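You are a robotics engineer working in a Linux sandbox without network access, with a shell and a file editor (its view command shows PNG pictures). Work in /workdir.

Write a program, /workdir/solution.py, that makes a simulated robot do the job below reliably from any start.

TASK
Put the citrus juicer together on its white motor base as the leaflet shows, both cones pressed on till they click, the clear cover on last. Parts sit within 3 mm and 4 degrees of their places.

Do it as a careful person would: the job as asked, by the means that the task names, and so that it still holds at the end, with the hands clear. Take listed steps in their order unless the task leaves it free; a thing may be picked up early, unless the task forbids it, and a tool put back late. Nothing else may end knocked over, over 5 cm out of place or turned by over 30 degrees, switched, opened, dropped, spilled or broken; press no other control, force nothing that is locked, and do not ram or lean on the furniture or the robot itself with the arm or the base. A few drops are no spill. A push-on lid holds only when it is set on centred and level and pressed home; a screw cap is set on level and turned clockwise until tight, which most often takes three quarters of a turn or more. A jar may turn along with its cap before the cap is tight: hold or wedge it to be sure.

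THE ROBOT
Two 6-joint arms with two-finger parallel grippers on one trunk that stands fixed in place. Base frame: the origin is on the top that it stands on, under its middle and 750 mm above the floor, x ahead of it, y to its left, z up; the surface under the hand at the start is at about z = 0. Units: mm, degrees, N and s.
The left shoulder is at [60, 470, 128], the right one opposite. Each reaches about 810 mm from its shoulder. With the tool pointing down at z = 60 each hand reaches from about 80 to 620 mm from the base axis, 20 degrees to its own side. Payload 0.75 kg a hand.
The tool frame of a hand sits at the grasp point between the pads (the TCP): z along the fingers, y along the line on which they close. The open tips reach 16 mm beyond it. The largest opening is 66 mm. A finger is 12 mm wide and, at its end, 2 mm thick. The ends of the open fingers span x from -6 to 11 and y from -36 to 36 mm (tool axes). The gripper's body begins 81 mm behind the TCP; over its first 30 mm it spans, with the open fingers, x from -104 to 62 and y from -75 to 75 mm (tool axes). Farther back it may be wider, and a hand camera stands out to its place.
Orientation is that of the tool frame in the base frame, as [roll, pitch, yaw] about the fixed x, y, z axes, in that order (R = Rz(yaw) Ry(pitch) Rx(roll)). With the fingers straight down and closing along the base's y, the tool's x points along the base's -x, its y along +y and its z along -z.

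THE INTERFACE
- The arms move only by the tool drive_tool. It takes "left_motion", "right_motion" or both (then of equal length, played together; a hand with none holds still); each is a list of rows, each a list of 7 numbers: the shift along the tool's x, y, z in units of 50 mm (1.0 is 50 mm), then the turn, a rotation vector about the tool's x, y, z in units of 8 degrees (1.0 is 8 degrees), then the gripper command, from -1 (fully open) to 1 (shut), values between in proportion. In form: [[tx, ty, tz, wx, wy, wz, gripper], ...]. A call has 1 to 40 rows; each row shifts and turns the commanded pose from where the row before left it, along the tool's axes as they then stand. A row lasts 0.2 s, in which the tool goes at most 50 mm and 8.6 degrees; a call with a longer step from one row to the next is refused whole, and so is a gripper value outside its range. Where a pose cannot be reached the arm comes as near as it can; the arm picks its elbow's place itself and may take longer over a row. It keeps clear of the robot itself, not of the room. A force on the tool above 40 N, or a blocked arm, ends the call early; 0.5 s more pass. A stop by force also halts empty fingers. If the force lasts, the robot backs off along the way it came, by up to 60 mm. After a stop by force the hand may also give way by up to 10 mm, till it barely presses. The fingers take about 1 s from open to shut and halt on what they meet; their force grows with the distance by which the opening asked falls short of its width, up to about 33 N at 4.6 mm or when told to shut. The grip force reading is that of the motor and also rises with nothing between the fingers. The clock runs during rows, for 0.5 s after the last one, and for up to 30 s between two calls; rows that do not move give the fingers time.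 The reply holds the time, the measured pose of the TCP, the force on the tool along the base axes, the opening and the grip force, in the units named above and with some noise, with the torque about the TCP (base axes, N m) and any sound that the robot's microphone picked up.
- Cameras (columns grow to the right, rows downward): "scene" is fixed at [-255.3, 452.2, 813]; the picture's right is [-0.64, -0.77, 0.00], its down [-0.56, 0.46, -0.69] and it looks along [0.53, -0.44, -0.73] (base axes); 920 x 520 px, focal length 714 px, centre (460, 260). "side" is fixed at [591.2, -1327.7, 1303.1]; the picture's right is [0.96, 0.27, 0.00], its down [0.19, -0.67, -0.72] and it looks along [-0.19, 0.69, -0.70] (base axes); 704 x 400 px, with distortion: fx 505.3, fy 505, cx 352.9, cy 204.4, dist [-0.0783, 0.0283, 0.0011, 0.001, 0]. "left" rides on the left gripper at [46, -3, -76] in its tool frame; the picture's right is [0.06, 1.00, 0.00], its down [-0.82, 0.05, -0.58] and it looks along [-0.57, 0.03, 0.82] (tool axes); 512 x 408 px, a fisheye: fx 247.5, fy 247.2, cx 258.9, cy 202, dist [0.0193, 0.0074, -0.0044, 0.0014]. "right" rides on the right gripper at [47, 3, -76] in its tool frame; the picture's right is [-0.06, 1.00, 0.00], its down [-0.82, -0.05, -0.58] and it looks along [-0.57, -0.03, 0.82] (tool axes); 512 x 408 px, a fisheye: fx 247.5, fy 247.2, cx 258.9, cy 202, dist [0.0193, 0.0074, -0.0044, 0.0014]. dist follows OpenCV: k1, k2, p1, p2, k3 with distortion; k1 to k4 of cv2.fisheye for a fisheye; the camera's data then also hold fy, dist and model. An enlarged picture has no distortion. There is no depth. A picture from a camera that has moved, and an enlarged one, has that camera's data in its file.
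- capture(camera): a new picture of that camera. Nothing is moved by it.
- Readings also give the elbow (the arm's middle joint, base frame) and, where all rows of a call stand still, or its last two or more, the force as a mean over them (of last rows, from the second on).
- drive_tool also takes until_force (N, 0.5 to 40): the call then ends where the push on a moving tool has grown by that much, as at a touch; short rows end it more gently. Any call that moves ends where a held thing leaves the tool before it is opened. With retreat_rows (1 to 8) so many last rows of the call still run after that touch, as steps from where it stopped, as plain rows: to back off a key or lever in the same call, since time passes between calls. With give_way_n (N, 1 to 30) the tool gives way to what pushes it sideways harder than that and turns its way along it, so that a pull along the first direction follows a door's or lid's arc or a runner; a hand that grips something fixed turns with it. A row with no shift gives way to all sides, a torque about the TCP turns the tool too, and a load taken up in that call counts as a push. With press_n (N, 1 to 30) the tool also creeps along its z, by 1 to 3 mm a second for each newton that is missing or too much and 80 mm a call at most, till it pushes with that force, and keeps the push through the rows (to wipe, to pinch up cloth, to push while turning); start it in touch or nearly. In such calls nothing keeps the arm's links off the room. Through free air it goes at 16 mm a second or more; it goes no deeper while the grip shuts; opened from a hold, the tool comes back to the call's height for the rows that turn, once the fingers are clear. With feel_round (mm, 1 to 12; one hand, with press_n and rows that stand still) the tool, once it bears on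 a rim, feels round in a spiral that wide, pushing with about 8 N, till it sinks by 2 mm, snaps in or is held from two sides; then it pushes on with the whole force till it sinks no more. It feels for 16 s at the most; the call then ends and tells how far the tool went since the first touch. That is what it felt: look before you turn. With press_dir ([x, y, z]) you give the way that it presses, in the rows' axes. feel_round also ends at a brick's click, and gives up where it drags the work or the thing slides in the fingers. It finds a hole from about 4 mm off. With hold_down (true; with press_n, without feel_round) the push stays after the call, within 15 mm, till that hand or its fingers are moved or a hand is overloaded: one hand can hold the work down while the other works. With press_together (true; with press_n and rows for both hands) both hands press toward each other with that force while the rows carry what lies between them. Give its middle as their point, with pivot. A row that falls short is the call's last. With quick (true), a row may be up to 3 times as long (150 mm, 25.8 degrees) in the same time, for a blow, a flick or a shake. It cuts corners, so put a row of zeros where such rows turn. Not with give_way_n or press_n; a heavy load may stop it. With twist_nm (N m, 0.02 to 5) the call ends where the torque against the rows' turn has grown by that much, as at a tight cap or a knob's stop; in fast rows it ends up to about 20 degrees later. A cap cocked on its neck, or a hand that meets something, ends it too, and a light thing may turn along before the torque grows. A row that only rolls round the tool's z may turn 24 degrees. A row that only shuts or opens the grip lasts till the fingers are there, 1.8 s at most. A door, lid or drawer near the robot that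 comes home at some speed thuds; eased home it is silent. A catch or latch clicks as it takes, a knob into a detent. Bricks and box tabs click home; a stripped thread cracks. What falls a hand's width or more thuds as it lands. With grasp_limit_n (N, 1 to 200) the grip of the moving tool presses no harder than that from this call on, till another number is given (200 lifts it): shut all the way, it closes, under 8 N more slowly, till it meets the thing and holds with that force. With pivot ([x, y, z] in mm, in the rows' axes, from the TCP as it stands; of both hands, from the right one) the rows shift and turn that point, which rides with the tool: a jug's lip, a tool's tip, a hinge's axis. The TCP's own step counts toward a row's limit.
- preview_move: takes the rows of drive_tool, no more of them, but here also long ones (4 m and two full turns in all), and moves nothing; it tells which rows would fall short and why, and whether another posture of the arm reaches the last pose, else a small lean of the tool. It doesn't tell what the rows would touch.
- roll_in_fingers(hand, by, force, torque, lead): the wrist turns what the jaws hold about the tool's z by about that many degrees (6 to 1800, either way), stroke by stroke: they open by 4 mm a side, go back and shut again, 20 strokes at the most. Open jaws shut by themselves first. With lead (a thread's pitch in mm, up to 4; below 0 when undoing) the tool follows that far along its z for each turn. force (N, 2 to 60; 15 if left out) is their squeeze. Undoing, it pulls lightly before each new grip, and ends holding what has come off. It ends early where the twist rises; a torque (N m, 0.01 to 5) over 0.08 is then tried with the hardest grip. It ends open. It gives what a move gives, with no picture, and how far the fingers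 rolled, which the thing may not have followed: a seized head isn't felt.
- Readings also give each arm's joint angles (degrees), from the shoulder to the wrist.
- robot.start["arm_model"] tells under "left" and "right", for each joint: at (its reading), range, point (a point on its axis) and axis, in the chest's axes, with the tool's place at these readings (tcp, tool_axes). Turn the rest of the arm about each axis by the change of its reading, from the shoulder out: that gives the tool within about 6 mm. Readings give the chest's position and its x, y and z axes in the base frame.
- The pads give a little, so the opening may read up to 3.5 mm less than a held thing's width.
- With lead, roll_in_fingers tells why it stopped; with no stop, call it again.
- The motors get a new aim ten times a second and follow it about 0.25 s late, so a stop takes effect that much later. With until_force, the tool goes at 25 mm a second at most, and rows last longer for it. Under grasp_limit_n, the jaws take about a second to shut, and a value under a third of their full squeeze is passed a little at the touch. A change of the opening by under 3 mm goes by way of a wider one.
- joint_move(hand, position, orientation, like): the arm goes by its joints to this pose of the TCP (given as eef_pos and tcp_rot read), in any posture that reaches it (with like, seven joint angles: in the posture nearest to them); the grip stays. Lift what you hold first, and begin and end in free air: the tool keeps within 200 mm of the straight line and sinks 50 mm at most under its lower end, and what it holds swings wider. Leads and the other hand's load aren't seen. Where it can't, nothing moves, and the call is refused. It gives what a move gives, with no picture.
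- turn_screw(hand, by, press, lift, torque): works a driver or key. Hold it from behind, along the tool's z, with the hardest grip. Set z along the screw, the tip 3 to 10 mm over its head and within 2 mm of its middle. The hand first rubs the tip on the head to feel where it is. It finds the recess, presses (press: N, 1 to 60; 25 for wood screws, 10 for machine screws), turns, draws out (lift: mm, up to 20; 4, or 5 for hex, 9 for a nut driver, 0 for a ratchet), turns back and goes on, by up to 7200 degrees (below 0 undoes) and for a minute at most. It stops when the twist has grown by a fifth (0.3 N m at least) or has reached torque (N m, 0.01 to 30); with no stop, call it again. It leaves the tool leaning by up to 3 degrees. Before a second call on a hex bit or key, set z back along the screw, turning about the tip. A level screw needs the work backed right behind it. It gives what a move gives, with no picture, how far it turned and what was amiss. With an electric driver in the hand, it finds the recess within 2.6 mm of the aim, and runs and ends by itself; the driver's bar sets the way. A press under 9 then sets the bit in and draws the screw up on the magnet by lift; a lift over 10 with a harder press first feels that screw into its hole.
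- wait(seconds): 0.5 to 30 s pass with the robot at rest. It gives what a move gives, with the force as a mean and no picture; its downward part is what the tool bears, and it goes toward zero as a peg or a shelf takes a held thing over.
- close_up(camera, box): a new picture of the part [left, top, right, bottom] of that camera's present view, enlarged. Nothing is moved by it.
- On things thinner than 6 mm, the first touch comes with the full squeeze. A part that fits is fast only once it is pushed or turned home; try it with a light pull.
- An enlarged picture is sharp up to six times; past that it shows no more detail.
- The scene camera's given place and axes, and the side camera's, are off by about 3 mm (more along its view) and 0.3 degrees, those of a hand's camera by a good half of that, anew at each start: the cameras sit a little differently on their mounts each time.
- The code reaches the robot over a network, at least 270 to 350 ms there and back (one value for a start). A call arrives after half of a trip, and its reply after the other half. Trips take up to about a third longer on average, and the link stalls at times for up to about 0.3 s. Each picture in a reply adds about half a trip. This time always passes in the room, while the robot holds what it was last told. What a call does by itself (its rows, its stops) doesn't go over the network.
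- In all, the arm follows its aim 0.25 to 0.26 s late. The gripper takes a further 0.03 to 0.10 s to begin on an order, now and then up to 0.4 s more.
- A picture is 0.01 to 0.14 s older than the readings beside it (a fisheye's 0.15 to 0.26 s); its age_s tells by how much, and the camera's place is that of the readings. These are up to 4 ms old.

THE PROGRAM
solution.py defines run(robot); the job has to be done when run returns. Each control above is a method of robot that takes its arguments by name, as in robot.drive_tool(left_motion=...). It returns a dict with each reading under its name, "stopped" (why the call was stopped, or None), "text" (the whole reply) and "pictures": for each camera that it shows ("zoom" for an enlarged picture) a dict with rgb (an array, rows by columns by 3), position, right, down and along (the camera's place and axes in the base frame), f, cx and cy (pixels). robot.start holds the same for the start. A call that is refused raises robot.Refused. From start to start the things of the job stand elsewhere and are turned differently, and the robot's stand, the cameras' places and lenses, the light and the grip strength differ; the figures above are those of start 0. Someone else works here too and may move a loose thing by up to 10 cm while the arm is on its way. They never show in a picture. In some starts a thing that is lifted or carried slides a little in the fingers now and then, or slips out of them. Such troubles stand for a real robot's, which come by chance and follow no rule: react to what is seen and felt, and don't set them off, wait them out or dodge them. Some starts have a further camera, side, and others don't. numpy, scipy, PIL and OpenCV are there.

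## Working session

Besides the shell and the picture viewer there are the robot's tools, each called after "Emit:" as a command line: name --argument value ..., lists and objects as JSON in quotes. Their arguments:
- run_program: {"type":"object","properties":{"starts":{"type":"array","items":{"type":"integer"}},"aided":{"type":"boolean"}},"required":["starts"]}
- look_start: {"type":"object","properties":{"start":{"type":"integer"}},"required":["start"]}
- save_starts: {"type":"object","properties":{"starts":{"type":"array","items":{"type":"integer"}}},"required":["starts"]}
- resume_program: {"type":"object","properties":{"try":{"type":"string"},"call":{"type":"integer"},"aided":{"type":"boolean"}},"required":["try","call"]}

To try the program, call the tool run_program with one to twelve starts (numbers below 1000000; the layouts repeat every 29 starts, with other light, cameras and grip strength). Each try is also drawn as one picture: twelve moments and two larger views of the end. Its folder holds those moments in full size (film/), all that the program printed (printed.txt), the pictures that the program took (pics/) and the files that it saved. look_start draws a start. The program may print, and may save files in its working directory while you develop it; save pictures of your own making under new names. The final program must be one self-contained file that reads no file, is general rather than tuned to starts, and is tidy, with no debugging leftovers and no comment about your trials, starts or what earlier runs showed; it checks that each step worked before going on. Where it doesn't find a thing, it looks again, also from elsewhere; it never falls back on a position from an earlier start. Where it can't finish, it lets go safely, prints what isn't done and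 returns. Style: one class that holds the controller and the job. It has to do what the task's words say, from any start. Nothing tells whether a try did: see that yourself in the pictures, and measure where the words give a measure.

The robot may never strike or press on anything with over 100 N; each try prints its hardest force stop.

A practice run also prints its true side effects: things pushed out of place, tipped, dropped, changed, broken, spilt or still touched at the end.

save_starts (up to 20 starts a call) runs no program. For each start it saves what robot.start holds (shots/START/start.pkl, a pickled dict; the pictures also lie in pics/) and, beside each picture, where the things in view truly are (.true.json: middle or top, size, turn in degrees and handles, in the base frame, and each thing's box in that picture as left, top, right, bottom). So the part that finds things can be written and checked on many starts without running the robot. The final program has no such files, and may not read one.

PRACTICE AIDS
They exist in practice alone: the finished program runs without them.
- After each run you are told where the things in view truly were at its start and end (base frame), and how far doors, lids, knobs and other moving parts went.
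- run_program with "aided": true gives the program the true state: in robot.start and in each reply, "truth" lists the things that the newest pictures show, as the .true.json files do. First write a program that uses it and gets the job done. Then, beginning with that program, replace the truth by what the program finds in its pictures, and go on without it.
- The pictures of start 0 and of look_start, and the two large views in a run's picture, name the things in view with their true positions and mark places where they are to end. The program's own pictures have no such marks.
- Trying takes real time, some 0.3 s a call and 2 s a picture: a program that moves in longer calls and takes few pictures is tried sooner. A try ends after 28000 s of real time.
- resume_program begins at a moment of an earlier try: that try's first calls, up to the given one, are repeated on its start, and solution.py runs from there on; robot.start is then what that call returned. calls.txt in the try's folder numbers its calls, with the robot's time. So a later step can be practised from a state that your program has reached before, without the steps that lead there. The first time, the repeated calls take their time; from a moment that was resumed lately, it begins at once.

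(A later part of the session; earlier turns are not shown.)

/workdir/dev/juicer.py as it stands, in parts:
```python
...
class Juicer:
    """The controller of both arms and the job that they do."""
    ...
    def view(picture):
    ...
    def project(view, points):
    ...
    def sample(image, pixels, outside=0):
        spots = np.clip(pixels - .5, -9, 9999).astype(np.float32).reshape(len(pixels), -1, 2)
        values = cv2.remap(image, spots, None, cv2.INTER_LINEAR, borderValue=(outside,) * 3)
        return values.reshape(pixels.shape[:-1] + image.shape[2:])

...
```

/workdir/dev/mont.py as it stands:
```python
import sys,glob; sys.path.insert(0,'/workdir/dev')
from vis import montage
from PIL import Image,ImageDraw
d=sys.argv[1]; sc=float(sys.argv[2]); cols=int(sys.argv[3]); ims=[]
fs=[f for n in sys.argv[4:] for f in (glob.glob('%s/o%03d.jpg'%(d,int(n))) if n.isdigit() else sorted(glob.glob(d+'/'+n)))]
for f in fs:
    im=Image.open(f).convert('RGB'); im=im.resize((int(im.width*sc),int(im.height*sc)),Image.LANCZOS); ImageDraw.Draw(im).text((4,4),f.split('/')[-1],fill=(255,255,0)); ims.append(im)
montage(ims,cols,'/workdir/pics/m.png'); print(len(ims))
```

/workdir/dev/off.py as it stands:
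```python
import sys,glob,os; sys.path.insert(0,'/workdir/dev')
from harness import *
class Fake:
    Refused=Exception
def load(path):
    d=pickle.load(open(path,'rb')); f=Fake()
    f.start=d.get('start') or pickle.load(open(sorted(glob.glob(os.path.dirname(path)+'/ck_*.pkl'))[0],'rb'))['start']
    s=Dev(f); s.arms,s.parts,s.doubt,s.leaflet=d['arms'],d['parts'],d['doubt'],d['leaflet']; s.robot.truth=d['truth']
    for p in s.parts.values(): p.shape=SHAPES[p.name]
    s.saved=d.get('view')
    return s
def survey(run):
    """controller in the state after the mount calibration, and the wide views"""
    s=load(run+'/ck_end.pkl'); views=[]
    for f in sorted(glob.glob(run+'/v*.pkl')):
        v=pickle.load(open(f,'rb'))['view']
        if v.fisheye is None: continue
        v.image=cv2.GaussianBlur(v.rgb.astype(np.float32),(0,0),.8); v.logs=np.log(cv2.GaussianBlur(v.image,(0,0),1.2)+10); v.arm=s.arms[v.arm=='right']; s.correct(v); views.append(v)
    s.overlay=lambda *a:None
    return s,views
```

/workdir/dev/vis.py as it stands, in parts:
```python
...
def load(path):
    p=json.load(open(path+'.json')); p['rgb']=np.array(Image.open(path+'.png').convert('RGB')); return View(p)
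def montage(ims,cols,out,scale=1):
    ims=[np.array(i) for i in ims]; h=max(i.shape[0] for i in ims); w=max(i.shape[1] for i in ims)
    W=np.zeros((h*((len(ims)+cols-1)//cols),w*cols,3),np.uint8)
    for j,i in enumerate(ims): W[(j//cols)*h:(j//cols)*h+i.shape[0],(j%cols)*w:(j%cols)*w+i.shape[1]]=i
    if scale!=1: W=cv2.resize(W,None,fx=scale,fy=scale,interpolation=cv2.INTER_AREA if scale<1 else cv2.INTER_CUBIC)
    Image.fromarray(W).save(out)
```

```bash
cd /workdir; awk -F'[][ ]' '$2<=170' runs/020_start40/log.txt | grep -E "spindle|TROUBLE|nudge" | grep -v checkpoint | cut -c1-170 | head -70
```

```text
[20 37s]   l measure spindle share 0.78 n 47 seen 1.0 surp 0.7 OK shift [-1.5 -5.3 -0.5 -0.1  0.4  0.2] err [-160.7  471.6    0. ] tilt 0.0/0
[20 37s] identify spindle (array([271.3, 512.6,   0. ]), 'err [-160.7  471.6    0. ] tilt 0.0/0')
[20 37s] plan spindle left lean 0 cost 0.5 q [-11.  -18.2 139.4  -0.8  59.   -5.3] 3.1s
[22 64s]   l measure spindle share 0.52 n 22 seen 0.8 surp 1.4 NO shift [-3.6 -4.1  0.4  0.2  0.  -0. ] err [-160.7  471.     0. ] tilt 0.0/0
[24 68s]   l measure spindle share 0.51 n 41 seen 0.6 surp 5.3 OK shift [-12.7   0.5  -2.3  -0.   -0.5  -0.2] err [-173.2  471.    -0. ] tilt 0.0/0
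[27 74s]     nudge [  0.6  -2.  -10. ] -> [ 0.6 -0.1 -0.7  0.1  1.3 -0.2] way [-0.  -0.7  1.   1.  -1.  -0. ] bias [ 1  1  2  1 -2  1]
[28 76s]     nudge [  0.6  -0.1 -10. ] -> [ 0.4  1.   2.   0.7 -0.1 -0.2] way [-0.  1.  1.  1. -1. -0.] bias [ 1 -1  1  0 -1  2]
[29 78s]     nudge [  0.4   1.  -10. ] -> [ 0.8 -0.9  0.7  0.2 -0.2 -0.1] way [-0.  1.  1. -1. -1. -0.] bias [ 0 -2  1  2 -1  0]
[30 80s]     nudge [ 0.8 -0.9 -8. ] -> [ 0.1  0.   0.4  0.5  0.1 -0.3] way [-0.  1.  1.  1. -1. -0.] bias [ 1 -3  1  1 -1  1]
[31 82s] TROUBLE the spindle is not between the fingers
[49 118s]   r measure spindle share 0.84 n 37 seen 1.0 surp 0.6 OK shift [ 5.2 13.8  0.   0.  -0.1 -0. ] err [-120.9  -73.3    0. ] tilt 0.0/0
[49 118s]   l measure spindle share 0.32 n 9 seen 1.0 surp 0.6 NO shift [ 1.9  0.8 -0.  -0.  -0.   0.1] err [-120.9  -73.3    0. ] tilt 0.0/0
[49 118s] identify spindle (array([311.1, -32.3,   0. ]), 'err [-120.9  -73.3    0. ] tilt 0.0/0')
[49 118s] plan spindle right lean 0 cost 0.0 q [60.2 34.  69.2 -0.4 76.5  7. ] 0.7s
[51 128s]   r measure spindle share 0.59 n 22 seen 1.0 surp 0.6 NO shift [-0.9 -1.1 -0.   0.  -0.1 -0. ] err [-121.   -73.4    0. ] tilt 0.0/0
[53 132s]   r measure spindle share 0.44 n 43 seen 1.0 surp 3.0 NO shift [-5.9 -3.6 -0.5  0.5  0.2 -0.7] err [-121.5  -73.6    0. ] tilt 0.0/0
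[53 132s] TROUBLE the spindle is no longer where it stood
[69 165s]   l measure spindle share 0.72 n 43 seen 1.0 surp 0.3 OK shift [-0.2 -3.5 -0.   0.   0.1 -0. ] err [-163.4  467.2   -0. ] tilt 0.0/0
[69 165s] identify spindle (array([268.6, 508.2,  -0. ]), 'err [-163.4  467.2   -0. ] tilt 0.0/0')
[69 165s] plan spindle left lean -10 cost 0.6 q [ -9.9 -11.4 134.1  -1.6  67.2  -3.4] 0.8s
[71 173s]   l measure spindle share 0.66 n 27 seen 0.9 surp 1.1 NO shift [-1.8 -2.6  0.1  0.1 -0.   0.1] err [-163.4  467.2   -0. ] tilt 0.0/0
[73 177s]   l measure spindle share 0.57 n 28 seen 0.5 surp 4.9 OK shift [-10.3   2.2  -0.8  -0.3  -0.1   0.9] err [-172.   469.6   -0. ] tilt 0.0/0
[76 183s]     nudge [  0.4   0.7 -10. ] -> [ 0.8 -0.6 -0.4 -0.7  1.   0. ] way [-0.  -0.7  1.  -1.  -1.  -0. ] bias [ 0  0  1  2 -1 -1]
[77 185s]     nudge [  0.8  -0.6 -10. ] -> [-0.6  0.1  1.1 -0.2 -0.1  0.1] way [-0.  1.  1.  1. -1. -1.] bias [ 0 -2  1  1  0 -2]
[78 187s]     nudge [ -0.6   0.1 -10. ] -> [ 1.2 -0.2  0.7 -0.1 -0.1  0.4] way [-0.  1.  1. -1. -1. -0.] bias [ 1 -2  0  1  1  1]
[79 188s]     nudge [ 1.2 -0.2 -7.2] -> [-0.5  1.   0.8  0.3 -0.1  0.3] way [-0.  1.  1.  1. -1. -0.] bias [ 1 -3  0  0  1  1]
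[80 190s]     nudge [-0.5  1.   0.8] -> [ 0.9 -0.9  0.7 -0.2 -0.5  0.3] way [-0.   0.7  0.3 -1.   1.  -0. ] bias [ 1 -3  0  1  0 -1]
[81 191s]     nudge [ 0.9 -0.9  0.7] -> [-0.2  0.4  0.4  0.1 -0.3  0.1] way [-0.   0.7 -1.   1.   0.  -0. ] bias [ 1 -4  0  1  0 -1]
[82 193s] TROUBLE the spindle is not between the fingers
[100 228s]   l measure spindle share 0.68 n 41 seen 1.0 surp 0.4 OK shift [-1.  -5.9 -0.  -0.   0.1 -0. ] err [-164.3  469.1    0. ] tilt 0.0/0
[100 228s] identify spindle (array([267.7, 510.1,   0. ]), 'err [-164.3  469.1    0. ] tilt 0.0/0')
[100 228s] plan spindle left lean -10 cost 0.6 q [-10.4 -11.5 134.4  -1.6  67.1  -3.9] 1.0s
[102 237s]   l measure spindle share 0.70 n 23 seen 0.7 surp 1.4 OK shift [-1.6 -3.6  0.1  0.1  0.   0.1] err [-165.2  465.9    0. ] tilt 0.0/0
[104 240s]   l measure spindle share 0.58 n 44 seen 0.6 surp 3.3 OK shift [-3.9  1.3 -0.4 -0.4 -0.1  1.9] err [-168.3  467.5    0. ] tilt 0.0/0
[107 246s]     nudge [  0.5  -0.6 -10. ] -> [ 0.1  0.6  0.4  0.2  0.1 -0.3] way [-0.  1.  1.  1. -1.  0.] bias [ 1  0 -1  1  0  0]
[108 248s]     nudge [  0.1   0.6 -10. ] -> [ 0.3  0.3 -0.   0.1 -0.2 -0.4] way [-0.  1.  1. -1. -1.  0.] bias [ 1 -1 -1  1 -2 -1]
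[109 250s]     nudge [  0.3   0.3 -10. ] -> [-0.1 -0.5  0.4  0.1 -0.3 -0.4] way [-0.  1.  1. -1. -1.  0.] bias [ 1 -3  1  1 -2 -1]
[110 252s]     nudge [-0.1 -0.5 -7.3] -> [-0.   0.3 -0.9  0.   0.2 -0.4] way [-0.  1.  1.  1. -1.  0.] bias [ 1 -2  0  1 -3 -2]
[111 253s]     nudge [-0.   0.3 -0.9] -> [-0.7 -0.4  0.4 -0.1  0.3 -0.3] way [-0.   1.   0.3 -1.  -1.   0. ] bias [ 1 -2  0  2 -1 -1]
[112 255s] TROUBLE the spindle is not between the fingers
[130 290s]   l measure spindle share 0.67 n 40 seen 1.0 surp 0.3 OK shift [ 0.8  5.9  0.  -0.1  0.1 -0. ] err [-162.   481.3    0. ] tilt 0.0/0
[130 290s] identify spindle (array([270. , 522.3,   0. ]), 'err [-162.   481.3    0. ] tilt 0.0/0')
[130 290s] plan spindle left lean 0 cost 0.6 q [-14.1 -18.4 139.9  -1.1  58.4   6.7] 0.9s
[132 300s]   l measure spindle share 0.42 n 21 seen 1.0 surp 1.3 NO shift [ 2.2 -2.3  0.1 -0.1  0.1  0. ] err [-162.   481.3    0. ] tilt 0.0/0
[134 303s]   l measure spindle share 0.35 n 29 seen 0.6 surp 5.4 NO shift [ -8.5 -12.7  -0.3   0.2   0.2  -0.1] err [-162.   481.3    0. ] tilt 0.0/0
[134 303s] TROUBLE the spindle is no longer where it stood
[150 334s]   l measure spindle share 0.74 n 37 seen 0.8 surp 0.1 OK shift [-1.6  1.3 -0.  -0.   0.  -0. ] err [-14.3  12.    0. ] tilt 0.0/0
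[150 334s]   l measure spindle share 0.62 n 29 seen 0.8 surp 0.5 NO shift [ 0.4  1.   0.  -0.  -0.   0.1] err [-14.3  12.    0. ] tilt 0.0/0
[150 334s]   r measure spindle share 0.42 n 19 seen 0.8 surp 1.0 NO shift [ 3.1 -2.   0.   0.  -0.  -0.1] err [-14.3  12.    0. ] tilt 0.0/0
[150 334s]   r measure spindle share 0.24 n 12 seen 0.9 surp 0.1 NO shift [ 0.4 -0.1  0.1  0.  -0.  -0. ] err [-14.3  12.    0. ] tilt 0.0/0
[150 334s] identify spindle (array([417.7,  53. ,   0. ]), 'err [-14.3  12.    0. ] tilt 0.0/0')
[150 334s] plan spindle left lean 10 cost 0.0 q [49.7 35.3 67.4 -2.  67.3  3.3] 2.2s
[152 347s]   l measure spindle share 0.45 n 25 seen 1.0 surp 1.9 NO shift [ 2.8 -4.8  0.2 -0.  -0.   0.1] err [-14.3  12.    0. ] tilt 0.0/0
[154 351s]   l measure spindle share 0.58 n 89 seen 1.0 surp 5.5 OK shift [ 11.5 -12.1   0.1   0.   -0.4  10.1] err [-3.6  0.3 -0. ] tilt 0.0/0
[157 357s]     nudge [ 0.6 -1.6 -7. ] -> [ 0.2  1.4 -1.9  0.8  0.1 -0.1] way [ 0.   1.  -0.3  1.  -1.   0. ] bias [ 1  1 -6 -1  5 -1]
[158 359s]     nudge [  0.2   1.4 -10. ] -> [-0.2 -1.  -1.5 -0.4 -0.3 -0.1] way [ 0.   1.  -0.3 -1.   1.   0. ] bias [ 1  2 -6  0  3 -1]
[159 361s]     nudge [ -0.2  -1.  -10. ] -> [ 1.5  0.4  0.   0.  -0.5  0.1] way [ 0.   0.7  1.   1.  -1.   0. ] bias [ 0  2 -5 -2  2  0]
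[160 363s]     nudge [  1.5   0.4 -10. ] -> [-0.3 -1.1  2.5 -0.1  0.1  0.2] way [ 0.   0.7  1.  -1.  -1.   0. ] bias [ 1  2 -6  0  5 -1]
[161 365s]     nudge [-0.3 -1.1 -8.9] -> [ 0.9 -0.5  0.6 -0.1 -0.3  0. ] way [ 0.  1.  1.  1. -1.  0.] bias [ 0  2 -6 -1  4 -1]
[162 366s]     nudge [ 0.9 -0.5  0.6] -> [-1.1 -0.2  0.7 -0.   0.3  0.1] way [ 0.   0.7  0.3 -1.  -1.   0. ] bias [ 0  2 -6  1  5 -2]
[163 367s]     nudge [-1.1 -0.2  0.7] -> [ 1.  -0.8  1.2 -0.2 -0.3 -0. ] way [0.  0.7 0.3 1.  1.  0. ] bias [ 0  1 -6  1  3 -2]
[164 368s]     nudge [ 1.  -0.8  1.2] -> [-1.4 -0.  -2.7 -0.1  0.3 -0. ] way [ 0.   0.7 -1.  -1.   0.   0. ] bias [ 0  1 -3  3  1 -2]
[165 370s]     nudge [-1.4 -0.  -2.7] -> [ 0.6  0.3 -1.  -0.  -0.3 -0.1] way [ 0.   1.  -0.3  1.   1.   0. ] bias [ 0  2 -4  1  1 -2]
[168 374s]   gauge spindle True share 0.80 n 52 change(tool) [-4.  -1.8 -0.1  0.7 -2.8 -0.1] opening 8.4 err [-1.7 -2.4  1.1] tilt 2.1/1
[170 380s]   gauge spindle True share 0.87 n 62 change(tool) [-0.1  0.1 -0.6 -0.5  0.5  0.2] opening 8.3 err [-2.3 -0.1  3. ] tilt 1.0/3
```

```bash
cd /workdir; grep -E "gate|DONE|plan|release|gauge" runs/020_start47/log.txt | cut -c1-150 | awk 'NR<=60'
```

```text
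[62 145s] plan spindle right lean 10 cost 0.0 q [58.  31.2 74.5 -3.6 63.   3.6] 0.8s
[76 174s]   gauge spindle True share 0.95 n 92 change(tool) [-0.5 -1.1 -0.1  0.4  0.3  0. ] opening 8.6 err [-1.6 -0.4  0.2] tilt 0.9/1
[78 180s]   gauge spindle True share 0.88 n 85 change(tool) [ 0.   0.   0.4 -0.   0.3  0. ] opening 8.6 err [-1.4  1.7  0.1] tilt 0.3/0
[87 192s]   gauge spindle True share 0.80 n 78 change(tool) [ 1.7  0.1 -0.3 -0.1  1.5  0. ] opening 8.6 err [-1.6  0.2 -0. ] tilt 1.0/1
[100 209s]   gauge spindle True share 0.91 n 84 change(tool) [ 0.1 -0.5 -0.   0.4  0.2 -0.1] opening 8.6 err [-0.9  1.  -0.3] tilt 0.9/0
[112 225s]   gate 52 calls 33 [238.8  -1.6  46. ]
[118 231s]   gauge spindle True share 0.73 n 66 change(tool) [-2.5  0.3  0.5 -0.3 -2.1  0. ] opening 8.6 err [-1.   3.1  0. ] tilt 1.5/2
[118 231s]   release spindle [0.3 3.  0. ]
[123 238s] DONE spindle est [ 0.5  2.4 37.3] true [ 0.  0. 38.] 0
[180 364s] plan jug left lean 10 cost 0.0 q [ 58.5   6.2 121.1  -2.4  43.   -3.7] 0.6s
[194 392s]   gauge jug True share 0.70 n 129 change(tool) [-0.3 -0.2 -0.6 -0.5 -0.1  0.1] opening 17.7 err [-1.  -2.1  1.4] tilt 0.6/0
[196 399s]   gauge jug True share 0.62 n 112 change(tool) [ 0. -0.  0. -0. -0.  0.] opening 17.7 err [-2.7 -3.5  1.3] tilt 0.4/1
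[205 412s]   gate 135 calls 8 [239.9  -0.7 130.1]
[210 419s]   gate 122 calls 5 [238.4  -0.8 118.2]
[215 427s]   gate 58 calls 5 [239.6  -2.9  54.5]
[220 432s]   gauge jug True share 0.65 n 107 change(tool) [ 0.1 -0.1 -0.1  0.2  0.3 -0. ] opening 17.6 err [-1.4 -3.1  1.8] tilt 0.1/1
[220 432s]   release jug [ 0.5 -1.1  0.8]
[225 439s] DONE jug est [ 0.6 -0.2 51.7] true [ 0.5  0.1 52. ] 0
[282 564s] plan strainer right lean 0 cost 0.0 q [ 49.4   5.8 125.3  -3.4  47.6   2.7] 1.2s
[293 587s]   gauge strainer True share 0.64 n 179 change(tool) [ 3.1 -2.1  5.5  3.7  0.6 -2.3] opening 9.3 err [-3.1 -0.3  5.9] tilt 3.6/4
[295 596s]   gauge strainer True share 0.67 n 187 change(tool) [-0.  -0.2  0.4  0.4  0.   0. ] opening 9.2 err [-2.2  0.7  2.3] tilt 0.9/1
[303 609s]   gate 135 calls 7 [238.4  -3.  128.7]
[310 618s]   gate 122 calls 7 [238.8  -2.5 118.3]
[314 623s]   gate 112 calls 4 [238.6  -2.3 108. ]
[321 630s]   gauge strainer True share 0.67 n 182 change(tool) [-0.1  0.2 -0.5 -0.5  0.2  0.1] opening 9.3 err [-2.1  0.4  1.7] tilt 0.2/1
[326 638s]   gauge strainer True share 0.64 n 173 change(tool) [-0.2  0.3 -0.7 -0.9  0.9  0.3] opening 9.3 err [-3.   0.6  0.6] tilt 0.8/0
[326 638s]   release strainer [0.  0.6 0.9]
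[331 647s] DONE strainer est [ 0.6 -0.2 99.9] true [  1.  -2. 100.] 0
[346 681s] plan sweep left lean 10 cost 0.1 q [ 31.8   5.4 128.   -4.8  36.7   6.7] 1.0s
[359 714s]   gauge sweep True share 0.93 n 169 change(tool) [-0.8  0.4 -0.7 -0.4 -0.4  0. ] opening 2.3 err [-1.3 -3.2  1.5] tilt 0.8/0
[361 723s]   gauge sweep True share 0.80 n 145 change(tool) [-0.1 -0.  -0.1 -0.  -0.5  0. ] opening 2.3 err [-2.6 -2.6 -0.5] tilt 0.5/0
[369 737s]   gate 135 calls 7 [238.4  -1.2 129.3]
[374 744s]   gate 122 calls 5 [238.6  -1.3 117. ]
[381 752s]   gauge sweep True share 0.78 n 133 change(tool) [ 0.1 -0.1 -0.3  0.2  0.3  0.1] opening 2.3 err [-2.  -2.5  0.4] tilt 0.2/1
[381 752s]   release sweep [ 0.2 -1.   0.4]
[386 759s] DONE sweep est [  0.2   0.7 103.7] true [ -0.3   1.4 104. ] 0
[386 759s] plan small cone right lean 10 cost 0.0 q [49.2 23.5 99.  -2.9 46.1 -0.6] 1.3s
[400 795s]   gauge small cone True share 0.70 n 74 change(tool) [-0.5  1.3  0.6  0.4 -0.6 -0.1] opening 39.1 err [-3.7 -0.7 -1.2] tilt 0.4/1
[402 803s]   gauge small cone True share 0.71 n 76 change(tool) [-0.2 -0.   0.2  0.3 -0.5 -0. ] opening 39.1 err [-2.3  0.1 -0.5] tilt 0.7/1
[408 814s]   gate 135 calls 5 [239.1  -2.1 130.6]
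[412 818s]   gauge small cone True share 0.63 n 68 change(tool) [-0.   0.1 -0.1 -0.4 -0.1  0.1] opening 39.1 err [-3.1 -0.2 -0.7] tilt 0.6/0
[412 818s]   release small cone [ 0.1  1.3 -0.7]
[417 825s] DONE small cone est [  0.8   1.2 121.6] true [  0.   0. 122.] 0
[417 825s] plan large cone left lean 10 cost 0.0 q [ 46.9  30.7  87.5  -1.2  52.1 -10.4] 1.4s
[431 860s]   gauge large cone True share 0.85 n 71 change(tool) [-0.8  0.7 -0.5 -1.1 -0.   0.2] opening 56.7 err [-1.6 -3.3  0.4] tilt 1.3/0
[433 867s]   gauge large cone True share 0.80 n 68 change(tool) [-0.2  0.1 -0.1  0.1 -0.2 -0. ] opening 56.7 err [-3.5 -2.8  0.5] tilt 0.2/1
[440 880s]   gate 138 calls 6 [238.5  -2.  134.4]
[454 898s]   gauge large cone True share 0.89 n 75 change(tool) [-0.   0.  -0.3 -0.2 -0.1  0. ] opening 56.8 err [-1.9 -3.4  0.7] tilt 0.6/2
[454 898s]   release large cone [ 0.3  1.1 -1. ]
[458 902s] DONE large cone est [  0.1  -0.5 124.5] true [  0.   0. 125.] 0
[458 902s] plan cover right lean 17 cost 1.3 q [   8.5  -13.5  135.5   12.2   66.4 -126.7] 1.0s
[470 935s]   gauge cover True share 1.00 n 110 change(tool) [-1.6  0.4  0.6 -0.6 -0.5  0.1] opening 22.1 err [-6.9  1.4  0.4] tilt 0.8/0
[472 944s]   gauge cover True share 1.00 n 110 change(tool) [ 0.5 -0.3 -0.2  0.1  0.4 -0. ] opening 22.1 err [-1.9 -0.2  1.2] tilt 1.0/1
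[477 954s]   gate 122 calls 4 [239.6  -2.6 116.6]
[480 957s]   gauge cover True share 1.00 n 110 change(tool) [-0.2  0.1  0.1 -0.  -0.2  0. ] opening 22.1 err [-2.4  1.3  0. ] tilt 0.2/0
[480 957s]   release cover [-0.6  0.5  0.3]
[485 964s] DONE cover est [  0.3  -0.  115.3] true [  0.  -2. 116.] 0
```

```bash
cd /workdir; grep -E "identify" runs/020_start47/log.txt | cut -c1-150 | head -24; echo; for r in 45 49; do grep -B6 -A1 TROUBLE runs/020_start$r/log.txt | cut -c1-170; grep identify runs/020_start$r/log.txt | grep small; done;  grep -B6 TROUBLE runs/020_start46/log.txt | cut -c1-170; grep identify runs/020_start46/log.txt | tail -2; grep -B12 -m1 TROUBLE runs/020_start48/log.txt | cut -c1-170
```

```text
[20 35s] identify cover None
[20 35s] identify jug (array([267.2, 165.9,  -0. ]), 'err [13.2  1.2 -0. ] tilt 0.0/0')
[20 35s] identify strainer None
[20 35s] identify base (array([252.3,  -2.7,  -0. ]), 'err [11.3 -1.7 -0. ] tilt 0.0/0')
[20 35s] identify large cone (array([409.4, 104. ,  -0. ]), 'err [ 3.4 -4.  -0. ] tilt 0.0/0')
[20 35s] identify small cone (array([ 377.8, -128.5,    0. ]), 'err [ 6.8 -1.5  0. ] tilt 0.0/0')
[20 35s] identify spindle (array([355.7, -29.6,   0. ]), 'err [ 1.7 -1.6  0. ] tilt 0.0/0')
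[20 35s] identify sweep (array([322.5, 315.9,   0. ]), 'err [ 1.7 -0.2  0. ] tilt 0.0/0')
[34 79s] identify cover None
[34 79s] identify strainer (array([ 222.1, -196.7,    0. ]), 'err [-0.9  0.3  0. ] tilt 0.0/0')
[48 118s] identify cover None
[62 145s] identify cover None
[138 272s] identify cover None
[152 302s] identify cover None
[166 336s] identify cover None
[180 364s] identify cover None
[240 472s] identify cover None
[254 503s] identify cover None
[268 537s] identify cover None
[282 564s] identify cover None
[346 681s] identify cover (array([ 260.4, -394. ,   -0. ]), 'err [-5.6 -1.  -0. ] tilt 0.0/0')

[208 384s] checkpoint small cone
[208 384s] plan small cone right lean 10 cost 0.0 q [ 47.2  10.5 119.8  -2.8  37.2   2.4] 0.7s
[211 395s]   r measure base share 0.65 n 61 seen 0.7 surp 1.8 NO shift [-2.2 -0.6 -0.1 -0.  -0.1  0.4] err [-1.1 -3.2  0. ] tilt 0.0/0
[211 395s]   r measure small cone share 0.85 n 35 seen 1.0 surp 0.9 OK shift [-0.8 -0.6 -0.4 -0.1  0.   0. ] err [-4. -4. -0.] tilt 0.0/0
[211 395s]   r measure large cone share 1.00 n 26 seen 0.7 surp 0.6 OK shift [-1.5  0.3 -0.6 -0.1 -0.   0.2] err [ 2.4 -6.5  0. ] tilt 0.0/0
[213 399s]   r measure small cone share 0.00 n 0 seen 1.0 surp 0.0 NO shift [0. 0. 0. 0. 0. 0.] err [ 73.  -20.9  -0. ] tilt 0.0/0
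[213 399s] TROUBLE the small cone is no longer where it stood
[213 399s] checkpoint trouble213
[20 36s] identify small cone (array([ 325.9, -202. ,   -0. ]), 'err [-0.1 -2.  -0. ] tilt 0.0/0')
[229 431s] identify small cone (array([ 245.4, -187.3,   -0. ]), 'err [-3.6 -4.3 -0. ] tilt 0.0/0')
[198 362s] checkpoint small cone
[198 362s] plan small cone right lean 10 cost 0.1 q [ 40.9  21.1 102.3   4.2  47.4 -10.6] 1.1s
[201 374s]   r measure base share 0.73 n 72 seen 0.7 surp 0.4 OK shift [-0.1 -0.1 -0.   0.1  0.1 -0. ] err [ 3.3 -1.6 -0.1] tilt 0.0/0
[201 374s]   r measure jug share 0.36 n 4 seen 0.5 surp 0.3 NO shift [-0.2 -0.1  0.   0.  -0.1 -0.1] err [ 3.1 -2.  -0. ] tilt 0.0/0
[201 374s]   r measure small cone share 0.88 n 35 seen 1.0 surp 0.7 OK shift [ 0.4 -0.3 -0.2 -0.   0.   0. ] err [ 2.8 -1.  -0. ] tilt 0.0/0
[203 378s]   r measure small cone share 0.00 n 0 seen 1.0 surp 0.0 NO shift [0. 0. 0. 0. 0. 0.] err [70.8 -9.  -0. ] tilt 0.0/0
[203 378s] TROUBLE the small cone is no longer where it stood
[203 378s] checkpoint trouble203
[20 35s] identify small cone (array([ 392.6, -171.7,   -0. ]), 'err [ 3.6 -5.7 -0. ] tilt 0.0/0')
[219 410s] identify small cone (array([ 324. , -157.4,   -0. ]), 'err [ 3.   0.6 -0. ] tilt 0.0/0')
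[62 128s] DONE spindle est [ 0.6  2.  37.8] true [ 0.  1. 38.] 0
[62 128s] checkpoint jug
[62 128s] plan jug left lean 17 cost 0.2 q [ 60.3   5.1 124.   -5.2  33.9   6.9] 0.7s
[65 140s]   l measure jug share 0.88 n 155 seen 0.9 surp 2.8 OK shift [-2.2 -2.1  3.2 -0.2 -0.6  0.3] err [-0.3 -1.2  0.1] tilt 0.0/0
[65 140s]   l measure small cone share 0.71 n 22 seen 1.0 surp 0.4 OK shift [-0.9 -0.2 -0.3  0.1 -0.  -0.1] err [-0.2 -1.3 -0. ] tilt 0.0/0
[65 140s]   l measure large cone share 0.00 n 0 seen 1.0 surp 0.0 NO shift [0. 0. 0. 0. 0. 0.] err [-43.  -66.1  -0. ] tilt 0.0/0
[65 140s] TROUBLE a part is no longer where it stood
[20 36s] identify sweep (array([187.5, 291.1,  -0. ]), 'err [ 1.  -1.9 -0. ] tilt 0.0/0')
[81 172s] identify large cone (array([408.3,  91.5,  -0. ]), 'err [-0.7 -2.5 -0. ] tilt 0.0/0')
[261 502s]     nudge [-0.2  0.5 -1.5] -> [ 0.  -0.2 -1.3  0.6  0.3 -0.3] way [ 0.  -0.7  1.  -0.  -1.   0. ] bias [ 0 -3  3 -1  1  1]
[261 502s]   gate 138 calls 7 [214.5 -60.9 135.3]
[262 503s]     nudge [ 0.  -0.2 -4. ] -> [-0.1  0.4 -3.8  1.1  0.4 -0.3] way [ 0.  -0.7  1.  -0.  -1.   0. ] bias [ 0 -3  3 -1  2  1]
[263 505s]     nudge [-0.1  0.4 -4. ] -> [ 0.2 -0.1 -3.8  1.5  0.6 -0.3] way [ 0.  -0.7  1.  -0.  -1.   0. ] bias [ 0  0  2 -1  3  1]
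[264 506s]     nudge [ 0.2 -0.1 -4. ] -> [ 0.1  0.3 -3.9  1.9  0.7 -0.3] way [ 0.  -0.7  1.  -1.  -1.   0. ] bias [ 0  2  3 -1  2  1]
[266 510s]   press 8 [-1.2  5.7 -6.2] False
[268 513s]   press 14 [-1.2  5.4 -2.1] False
[270 516s]   press 20 [-2.   4.8 -4.4] False
[271 516s]   gauge large cone False share 0.33 n 28 change(tool) [0. 0. 0. 0. 0. 0.] opening 55.6 err [1.6 1.1 4.1] tilt 2.2/22
[273 521s]   press 8 [ 0.1  0.  -0.6] False
[275 525s]   press 14 [-0.1  2.1 -1.3] False
[276 528s] !! drive_tool stopped in row 7 (left hand): the held thing left the tool; the commanded pose is now the measured one ['stopped in row 7 (left hand): the held t
[277 529s] TROUBLE the left arm was stopped (stopped in row 7 (left hand): the held thing left the tool; the commanded pose is now the measured one)
```

```bash
cd /workdir; ls runs/020_start40/*.jpg | head -12; python3 dev/mont.py runs/020_start40 0.55 3 7 9 11 15 17 19
```

```text
runs/020_start40/o007.jpg
runs/020_start40/o009.jpg
runs/020_start40/o011.jpg
runs/020_start40/o015.jpg
runs/020_start40/o017.jpg
runs/020_start40/o019.jpg
runs/020_start40/o022.jpg
runs/020_start40/o024.jpg
runs/020_start40/o037.jpg
runs/020_start40/o039.jpg
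runs/020_start40/o041.jpg
runs/020_start40/o044.jpg
6
```

View /workdir/pics/m.png

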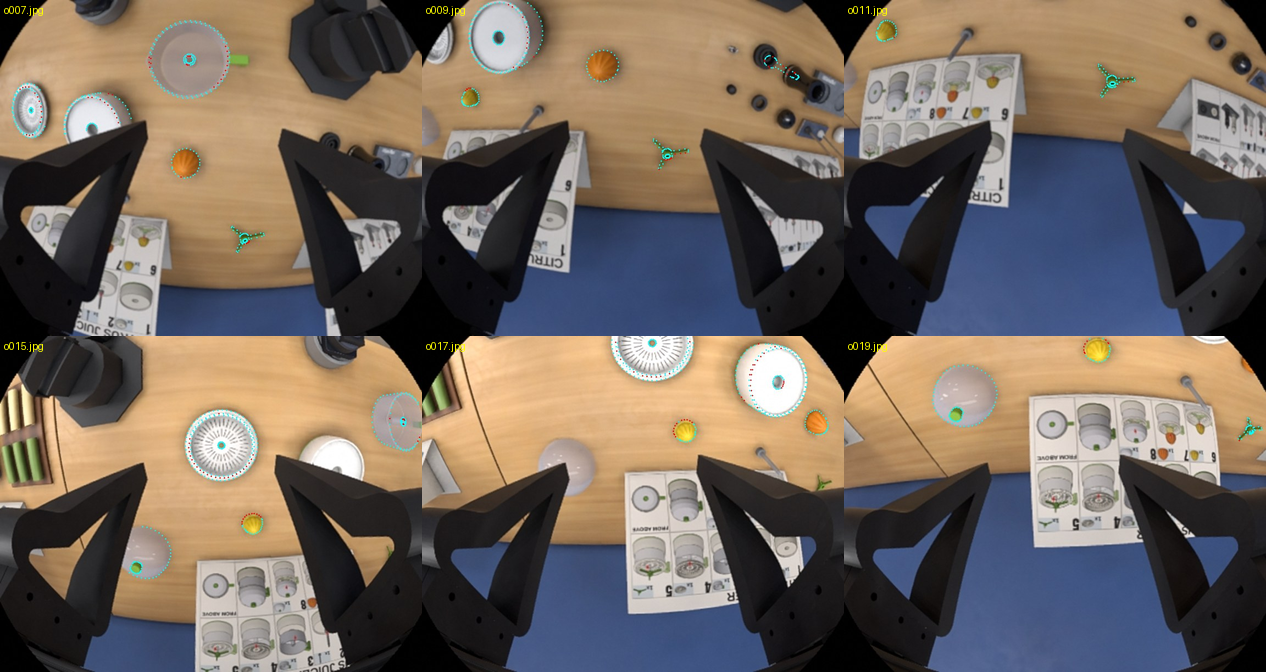

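```bash
cd /workdir; cat > dev/raw.py <<'E'
import sys,glob,pickle; sys.path.insert(0,'/workdir/dev')
from vis import montage
from PIL import Image,ImageDraw
d=sys.argv[1]; sc=float(sys.argv[2]); cols=int(sys.argv[3]); ims=[]
for n in sys.argv[4:]:
    im=Image.fromarray(pickle.load(open('%s/v%03d.pkl'%(d,int(n)),'rb'))['view'].rgb); im=im.resize((int(im.width*sc),int(im.height*sc)),Image.LANCZOS); ImageDraw.Draw(im).text((4,4),n,fill=(255,255,0)); ims.append(im)
montage(ims,cols,'/workdir/pics/r.png'); print(len(ims))
E
python3 dev/raw.py runs/020_start47 0.8 3 7 9 11 15 17 19
```

```text
6
```

View /workdir/pics/r.png

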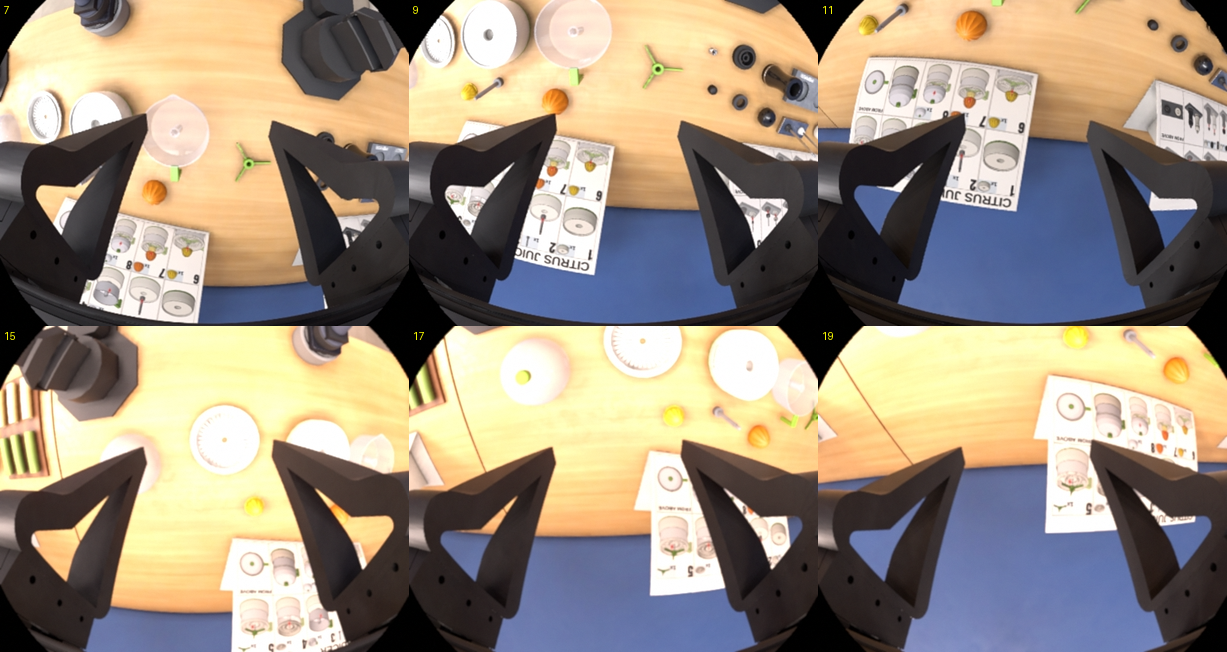

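Emit:
save_starts --starts '[1000,1001,1002,1003,1004,1005,1006,1007,1008,1009,1010,1011,1012,1013,1014,1015,1016,1017,1018,1019]'

```text
shots/1000: start.pkl, pics/000_scene.true.json, pics/000_right.true.json, pics/000_left.true.json, pics/000_side.true.json
shots/1001: start.pkl, pics/000_scene.true.json, pics/000_right.true.json, pics/000_left.true.json, pics/000_side.true.json
shots/1002: start.pkl, pics/000_scene.true.json, pics/000_right.true.json, pics/000_left.true.json, pics/000_side.true.json
shots/1003: start.pkl, pics/000_scene.true.json, pics/000_right.true.json, pics/000_left.true.json, pics/000_side.true.json
shots/1004: start.pkl, pics/000_scene.true.json, pics/000_right.true.json, pics/000_left.true.json, pics/000_side.true.json
shots/1005: start.pkl, pics/000_scene.true.json, pics/000_right.true.json, pics/000_left.true.json, pics/000_side.true.json
shots/1006: start.pkl, pics/000_scene.true.json, pics/000_right.true.json, pics/000_left.true.json, pics/000_side.true.json
shots/1007: start.pkl, pics/000_scene.true.json, pics/000_right.true.json, pics/000_left.true.json, pics/000_side.true.json
shots/1008: start.pkl, pics/000_scene.true.json, pics/000_right.true.json, pics/000_left.true.json, pics/000_side.true.json
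shots/1009: start.pkl, pics/000_scene.true.json, pics/000_right.true.json, pics/000_left.true.json, pics/000_side.true.json
shots/1010: start.pkl, pics/000_scene.true.json, pics/000_right.true.json, pics/000_left.true.json, pics/000_side.true.json
shots/1011: start.pkl, pics/000_scene.true.json, pics/000_right.true.json, pics/000_left.true.json, pics/000_side.true.json
shots/1012: start.pkl, pics/000_scene.true.json, pics/000_right.true.json, pics/000_left.true.json, pics/000_side.true.json
shots/1013: start.pkl, pics/000_scene.true.json, pics/000_right.true.json, pics/000_left.true.json, pics/000_side.true.json
shots/1014: start.pkl, pics/000_scene.true.json, pics/000_right.true.json, pics/000_left.true.json, pics/000_side.true.json
shots/1015: start.pkl, pics/000_scene.true.json, pics/000_right.true.json, pics/000_left.true.json, pics/000_side.true.json
shots/1016: start.pkl, pics/000_scene.true.json, pics/000_right.true.json, pics/000_left.true.json, pics/000_side.true.json
shots/1017: start.pkl, pics/000_scene.true.json, pics/000_right.true.json, pics/000_left.true.json, pics/000_side.true.json
shots/1018: start.pkl, pics/000_scene.true.json, pics/000_right.true.json, pics/000_left.true.json, pics/000_side.true.json
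shots/1019: start.pkl, pics/000_scene.true.json, pics/000_right.true.json, pics/000_left.true.json, pics/000_side.true.json
```

Emit:
save_starts --starts '[1020,1021,1022,1023,1024,1025,1026,1027,1028,1029,1030,1031,1032,1033,1034,1035,1036,1037,1038,1039]'

```text
shots/1020: start.pkl, pics/000_scene.true.json, pics/000_right.true.json, pics/000_left.true.json, pics/000_side.true.json
shots/1021: start.pkl, pics/000_scene.true.json, pics/000_right.true.json, pics/000_left.true.json, pics/000_side.true.json
shots/1022: start.pkl, pics/000_scene.true.json, pics/000_right.true.json, pics/000_left.true.json, pics/000_side.true.json
shots/1023: start.pkl, pics/000_scene.true.json, pics/000_right.true.json, pics/000_left.true.json, pics/000_side.true.json
shots/1024: start.pkl, pics/000_scene.true.json, pics/000_right.true.json, pics/000_left.true.json, pics/000_side.true.json
shots/1025: start.pkl, pics/000_scene.true.json, pics/000_right.true.json, pics/000_left.true.json, pics/000_side.true.json
shots/1026: start.pkl, pics/000_scene.true.json, pics/000_right.true.json, pics/000_left.true.json, pics/000_side.true.json
shots/1027: start.pkl, pics/000_scene.true.json, pics/000_right.true.json, pics/000_left.true.json, pics/000_side.true.json
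shots/1028: start.pkl, pics/000_scene.true.json, pics/000_right.true.json, pics/000_left.true.json, pics/000_side.true.json
shots/1029: start.pkl, pics/000_scene.true.json, pics/000_right.true.json, pics/000_left.true.json, pics/000_side.true.json
shots/1030: start.pkl, pics/000_scene.true.json, pics/000_right.true.json, pics/000_left.true.json, pics/000_side.true.json
shots/1031: start.pkl, pics/000_scene.true.json, pics/000_right.true.json, pics/000_left.true.json, pics/000_side.true.json
shots/1032: start.pkl, pics/000_scene.true.json, pics/000_right.true.json, pics/000_left.true.json, pics/000_side.true.json
shots/1033: start.pkl, pics/000_scene.true.json, pics/000_right.true.json, pics/000_left.true.json, pics/000_side.true.json
shots/1034: start.pkl, pics/000_scene.true.json, pics/000_right.true.json, pics/000_left.true.json, pics/000_side.true.json
shots/1035: start.pkl, pics/000_scene.true.json, pics/000_right.true.json, pics/000_left.true.json, pics/000_side.true.json
shots/1036: start.pkl, pics/000_scene.true.json, pics/000_right.true.json, pics/000_left.true.json, pics/000_side.true.json
shots/1037: start.pkl, pics/000_scene.true.json, pics/000_right.true.json, pics/000_left.true.json, pics/000_side.true.json
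shots/1038: start.pkl, pics/000_scene.true.json, pics/000_right.true.json, pics/000_left.true.json, pics/000_side.true.json
shots/1039: start.pkl, pics/000_scene.true.json, pics/000_right.true.json, pics/000_left.true.json, pics/000_side.true.json
```

Emit:
save_starts --starts '[1040,1041,1042,1043,1044,1045,1046,1047,1048,1049,1050,1051,1052,1053,1054,1055,1056,1057,1058,1059]'

```text
shots/1040: start.pkl, pics/000_scene.true.json, pics/000_right.true.json, pics/000_left.true.json, pics/000_side.true.json
shots/1041: start.pkl, pics/000_scene.true.json, pics/000_right.true.json, pics/000_left.true.json, pics/000_side.true.json
shots/1042: start.pkl, pics/000_scene.true.json, pics/000_right.true.json, pics/000_left.true.json, pics/000_side.true.json
shots/1043: start.pkl, pics/000_scene.true.json, pics/000_right.true.json, pics/000_left.true.json, pics/000_side.true.json
shots/1044: start.pkl, pics/000_scene.true.json, pics/000_right.true.json, pics/000_left.true.json, pics/000_side.true.json
shots/1045: start.pkl, pics/000_scene.true.json, pics/000_right.true.json, pics/000_left.true.json, pics/000_side.true.json
shots/1046: start.pkl, pics/000_scene.true.json, pics/000_right.true.json, pics/000_left.true.json, pics/000_side.true.json
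shots/1047: start.pkl, pics/000_scene.true.json, pics/000_right.true.json, pics/000_left.true.json, pics/000_side.true.json
shots/1048: start.pkl, pics/000_scene.true.json, pics/000_right.true.json, pics/000_left.true.json, pics/000_side.true.json
shots/1049: start.pkl, pics/000_scene.true.json, pics/000_right.true.json, pics/000_left.true.json, pics/000_side.true.json
shots/1050: start.pkl, pics/000_scene.true.json, pics/000_right.true.json, pics/000_left.true.json, pics/000_side.true.json
shots/1051: start.pkl, pics/000_scene.true.json, pics/000_right.true.json, pics/000_left.true.json, pics/000_side.true.json
shots/1052: start.pkl, pics/000_scene.true.json, pics/000_right.true.json, pics/000_left.true.json, pics/000_side.true.json
shots/1053: start.pkl, pics/000_scene.true.json, pics/000_right.true.json, pics/000_left.true.json, pics/000_side.true.json
shots/1054: start.pkl, pics/000_scene.true.json, pics/000_right.true.json, pics/000_left.true.json, pics/000_side.true.json
shots/1055: start.pkl, pics/000_scene.true.json, pics/000_right.true.json, pics/000_left.true.json, pics/000_side.true.json
shots/1056: start.pkl, pics/000_scene.true.json, pics/000_right.true.json, pics/000_left.true.json, pics/000_side.true.json
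shots/1057: start.pkl, pics/000_scene.true.json, pics/000_right.true.json, pics/000_left.true.json, pics/000_side.true.json
shots/1058: start.pkl, pics/000_scene.true.json, pics/000_right.true.json, pics/000_left.true.json, pics/000_side.true.json
shots/1059: start.pkl, pics/000_scene.true.json, pics/000_right.true.json, pics/000_left.true.json, pics/000_side.true.json
```

```bash
cd /workdir; cat > /tmp/t.py <<'E'
import sys,glob; sys.path.insert(0,'/workdir/dev')
from off import *
from vis import montage
from PIL import ImageDraw
rows=[]
for d in sorted(glob.glob('shots/*')):
    st=pickle.load(open(d+'/start.pkl','rb'))
    for c in ('left','right'):
        v=Juicer.view(st['pictures'][c])
        grid=np.mgrid[0:640:20,-560:560:20,0:1].reshape(3,-1).T
        px=Juicer.project(v,grid)[None]
        t=Juicer.sample(v.logs,px)[Juicer.sample(v.blind,px,outside=1)==0]
        w=np.argsort(t@ORANGE); m=np.exp(np.median(t[w[len(t)//2:len(t)*5//6]],axis=0))-10
        rows.append((d,c,m,st['pictures'][c]['rgb']))
M=np.array([r[2] for r in rows]); o=np.argsort(M[:,2])
print(np.percentile(M,[0,2,10,50,75,90,95,98,100],axis=0))
ok=M[:,0]<240; L=np.log(M[ok]+10); print('r-g',np.percentile(L[:,0]-L[:,1],[0,5,50,95,100])*100,'b-g',np.percentile(L[:,2]-L[:,1],[0,5,50,95,100])*100)
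print([(rows[i][0][6:],rows[i][1][0],M[i].round()) for i in o[-10:]]); print([(rows[i][0][6:],rows[i][1][0],M[i].round()) for i in o[:5]])
ims=[]
for i in list(o[:4])+list(o[-4:]):
    im=Image.fromarray(rows[i][3][:260]).resize((320,162)); ImageDraw.Draw(im).text((4,4),rows[i][0]+rows[i][1],fill=(255,0,0)); ims.append(im)
montage(ims,4,'pics/m.png')
E
python3 /tmp/t.py
```

```text
[[128.  102.6  69.5]
 [150.3 118.6  79.2]
 [164.7 130.1  89.4]
 [192.4 152.  106.3]
 [210.8 167.3 117.6]
 [227.5 178.6 127.4]
 [234.  184.3 134.3]
 [242.6 195.9 142.4]
 [254.5 213.1 163.6]]
r-g [12.7 17.1 22.4 27.6 34.7] b-g [-44.1 -39.1 -33.6 -27.  -23. ]
[('19', 'r', array([229., 181., 134.], dtype=float32)), ('1026', 'r', array([207., 173., 135.], dtype=float32)), ('20', 'r', array([225., 184., 136.], dtype=float32)), ('1014', 'r', array([240., 187., 139.], dtype=float32)), ('1039', 'r', array([240., 191., 139.], dtype=float32)), ('1041', 'r', array([228., 187., 142.], dtype=float32)), ('14', 'r', array([245., 202., 143.], dtype=float32)), ('1029', 'l', array([245., 202., 144.], dtype=float32)), ('1005', 'r', array([254., 211., 154.], dtype=float32)), ('1000', 'r', array([255., 213., 164.], dtype=float32))]
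[('18', 'l', array([142., 104.,  69.], dtype=float32)), ('1042', 'r', array([128., 103.,  70.], dtype=float32)), ('1059', 'l', array([151., 116.,  75.], dtype=float32)), ('1004', 'r', array([140., 107.,  77.], dtype=float32)), ('8', 'l', array([171., 124.,  82.], dtype=float32))]
```

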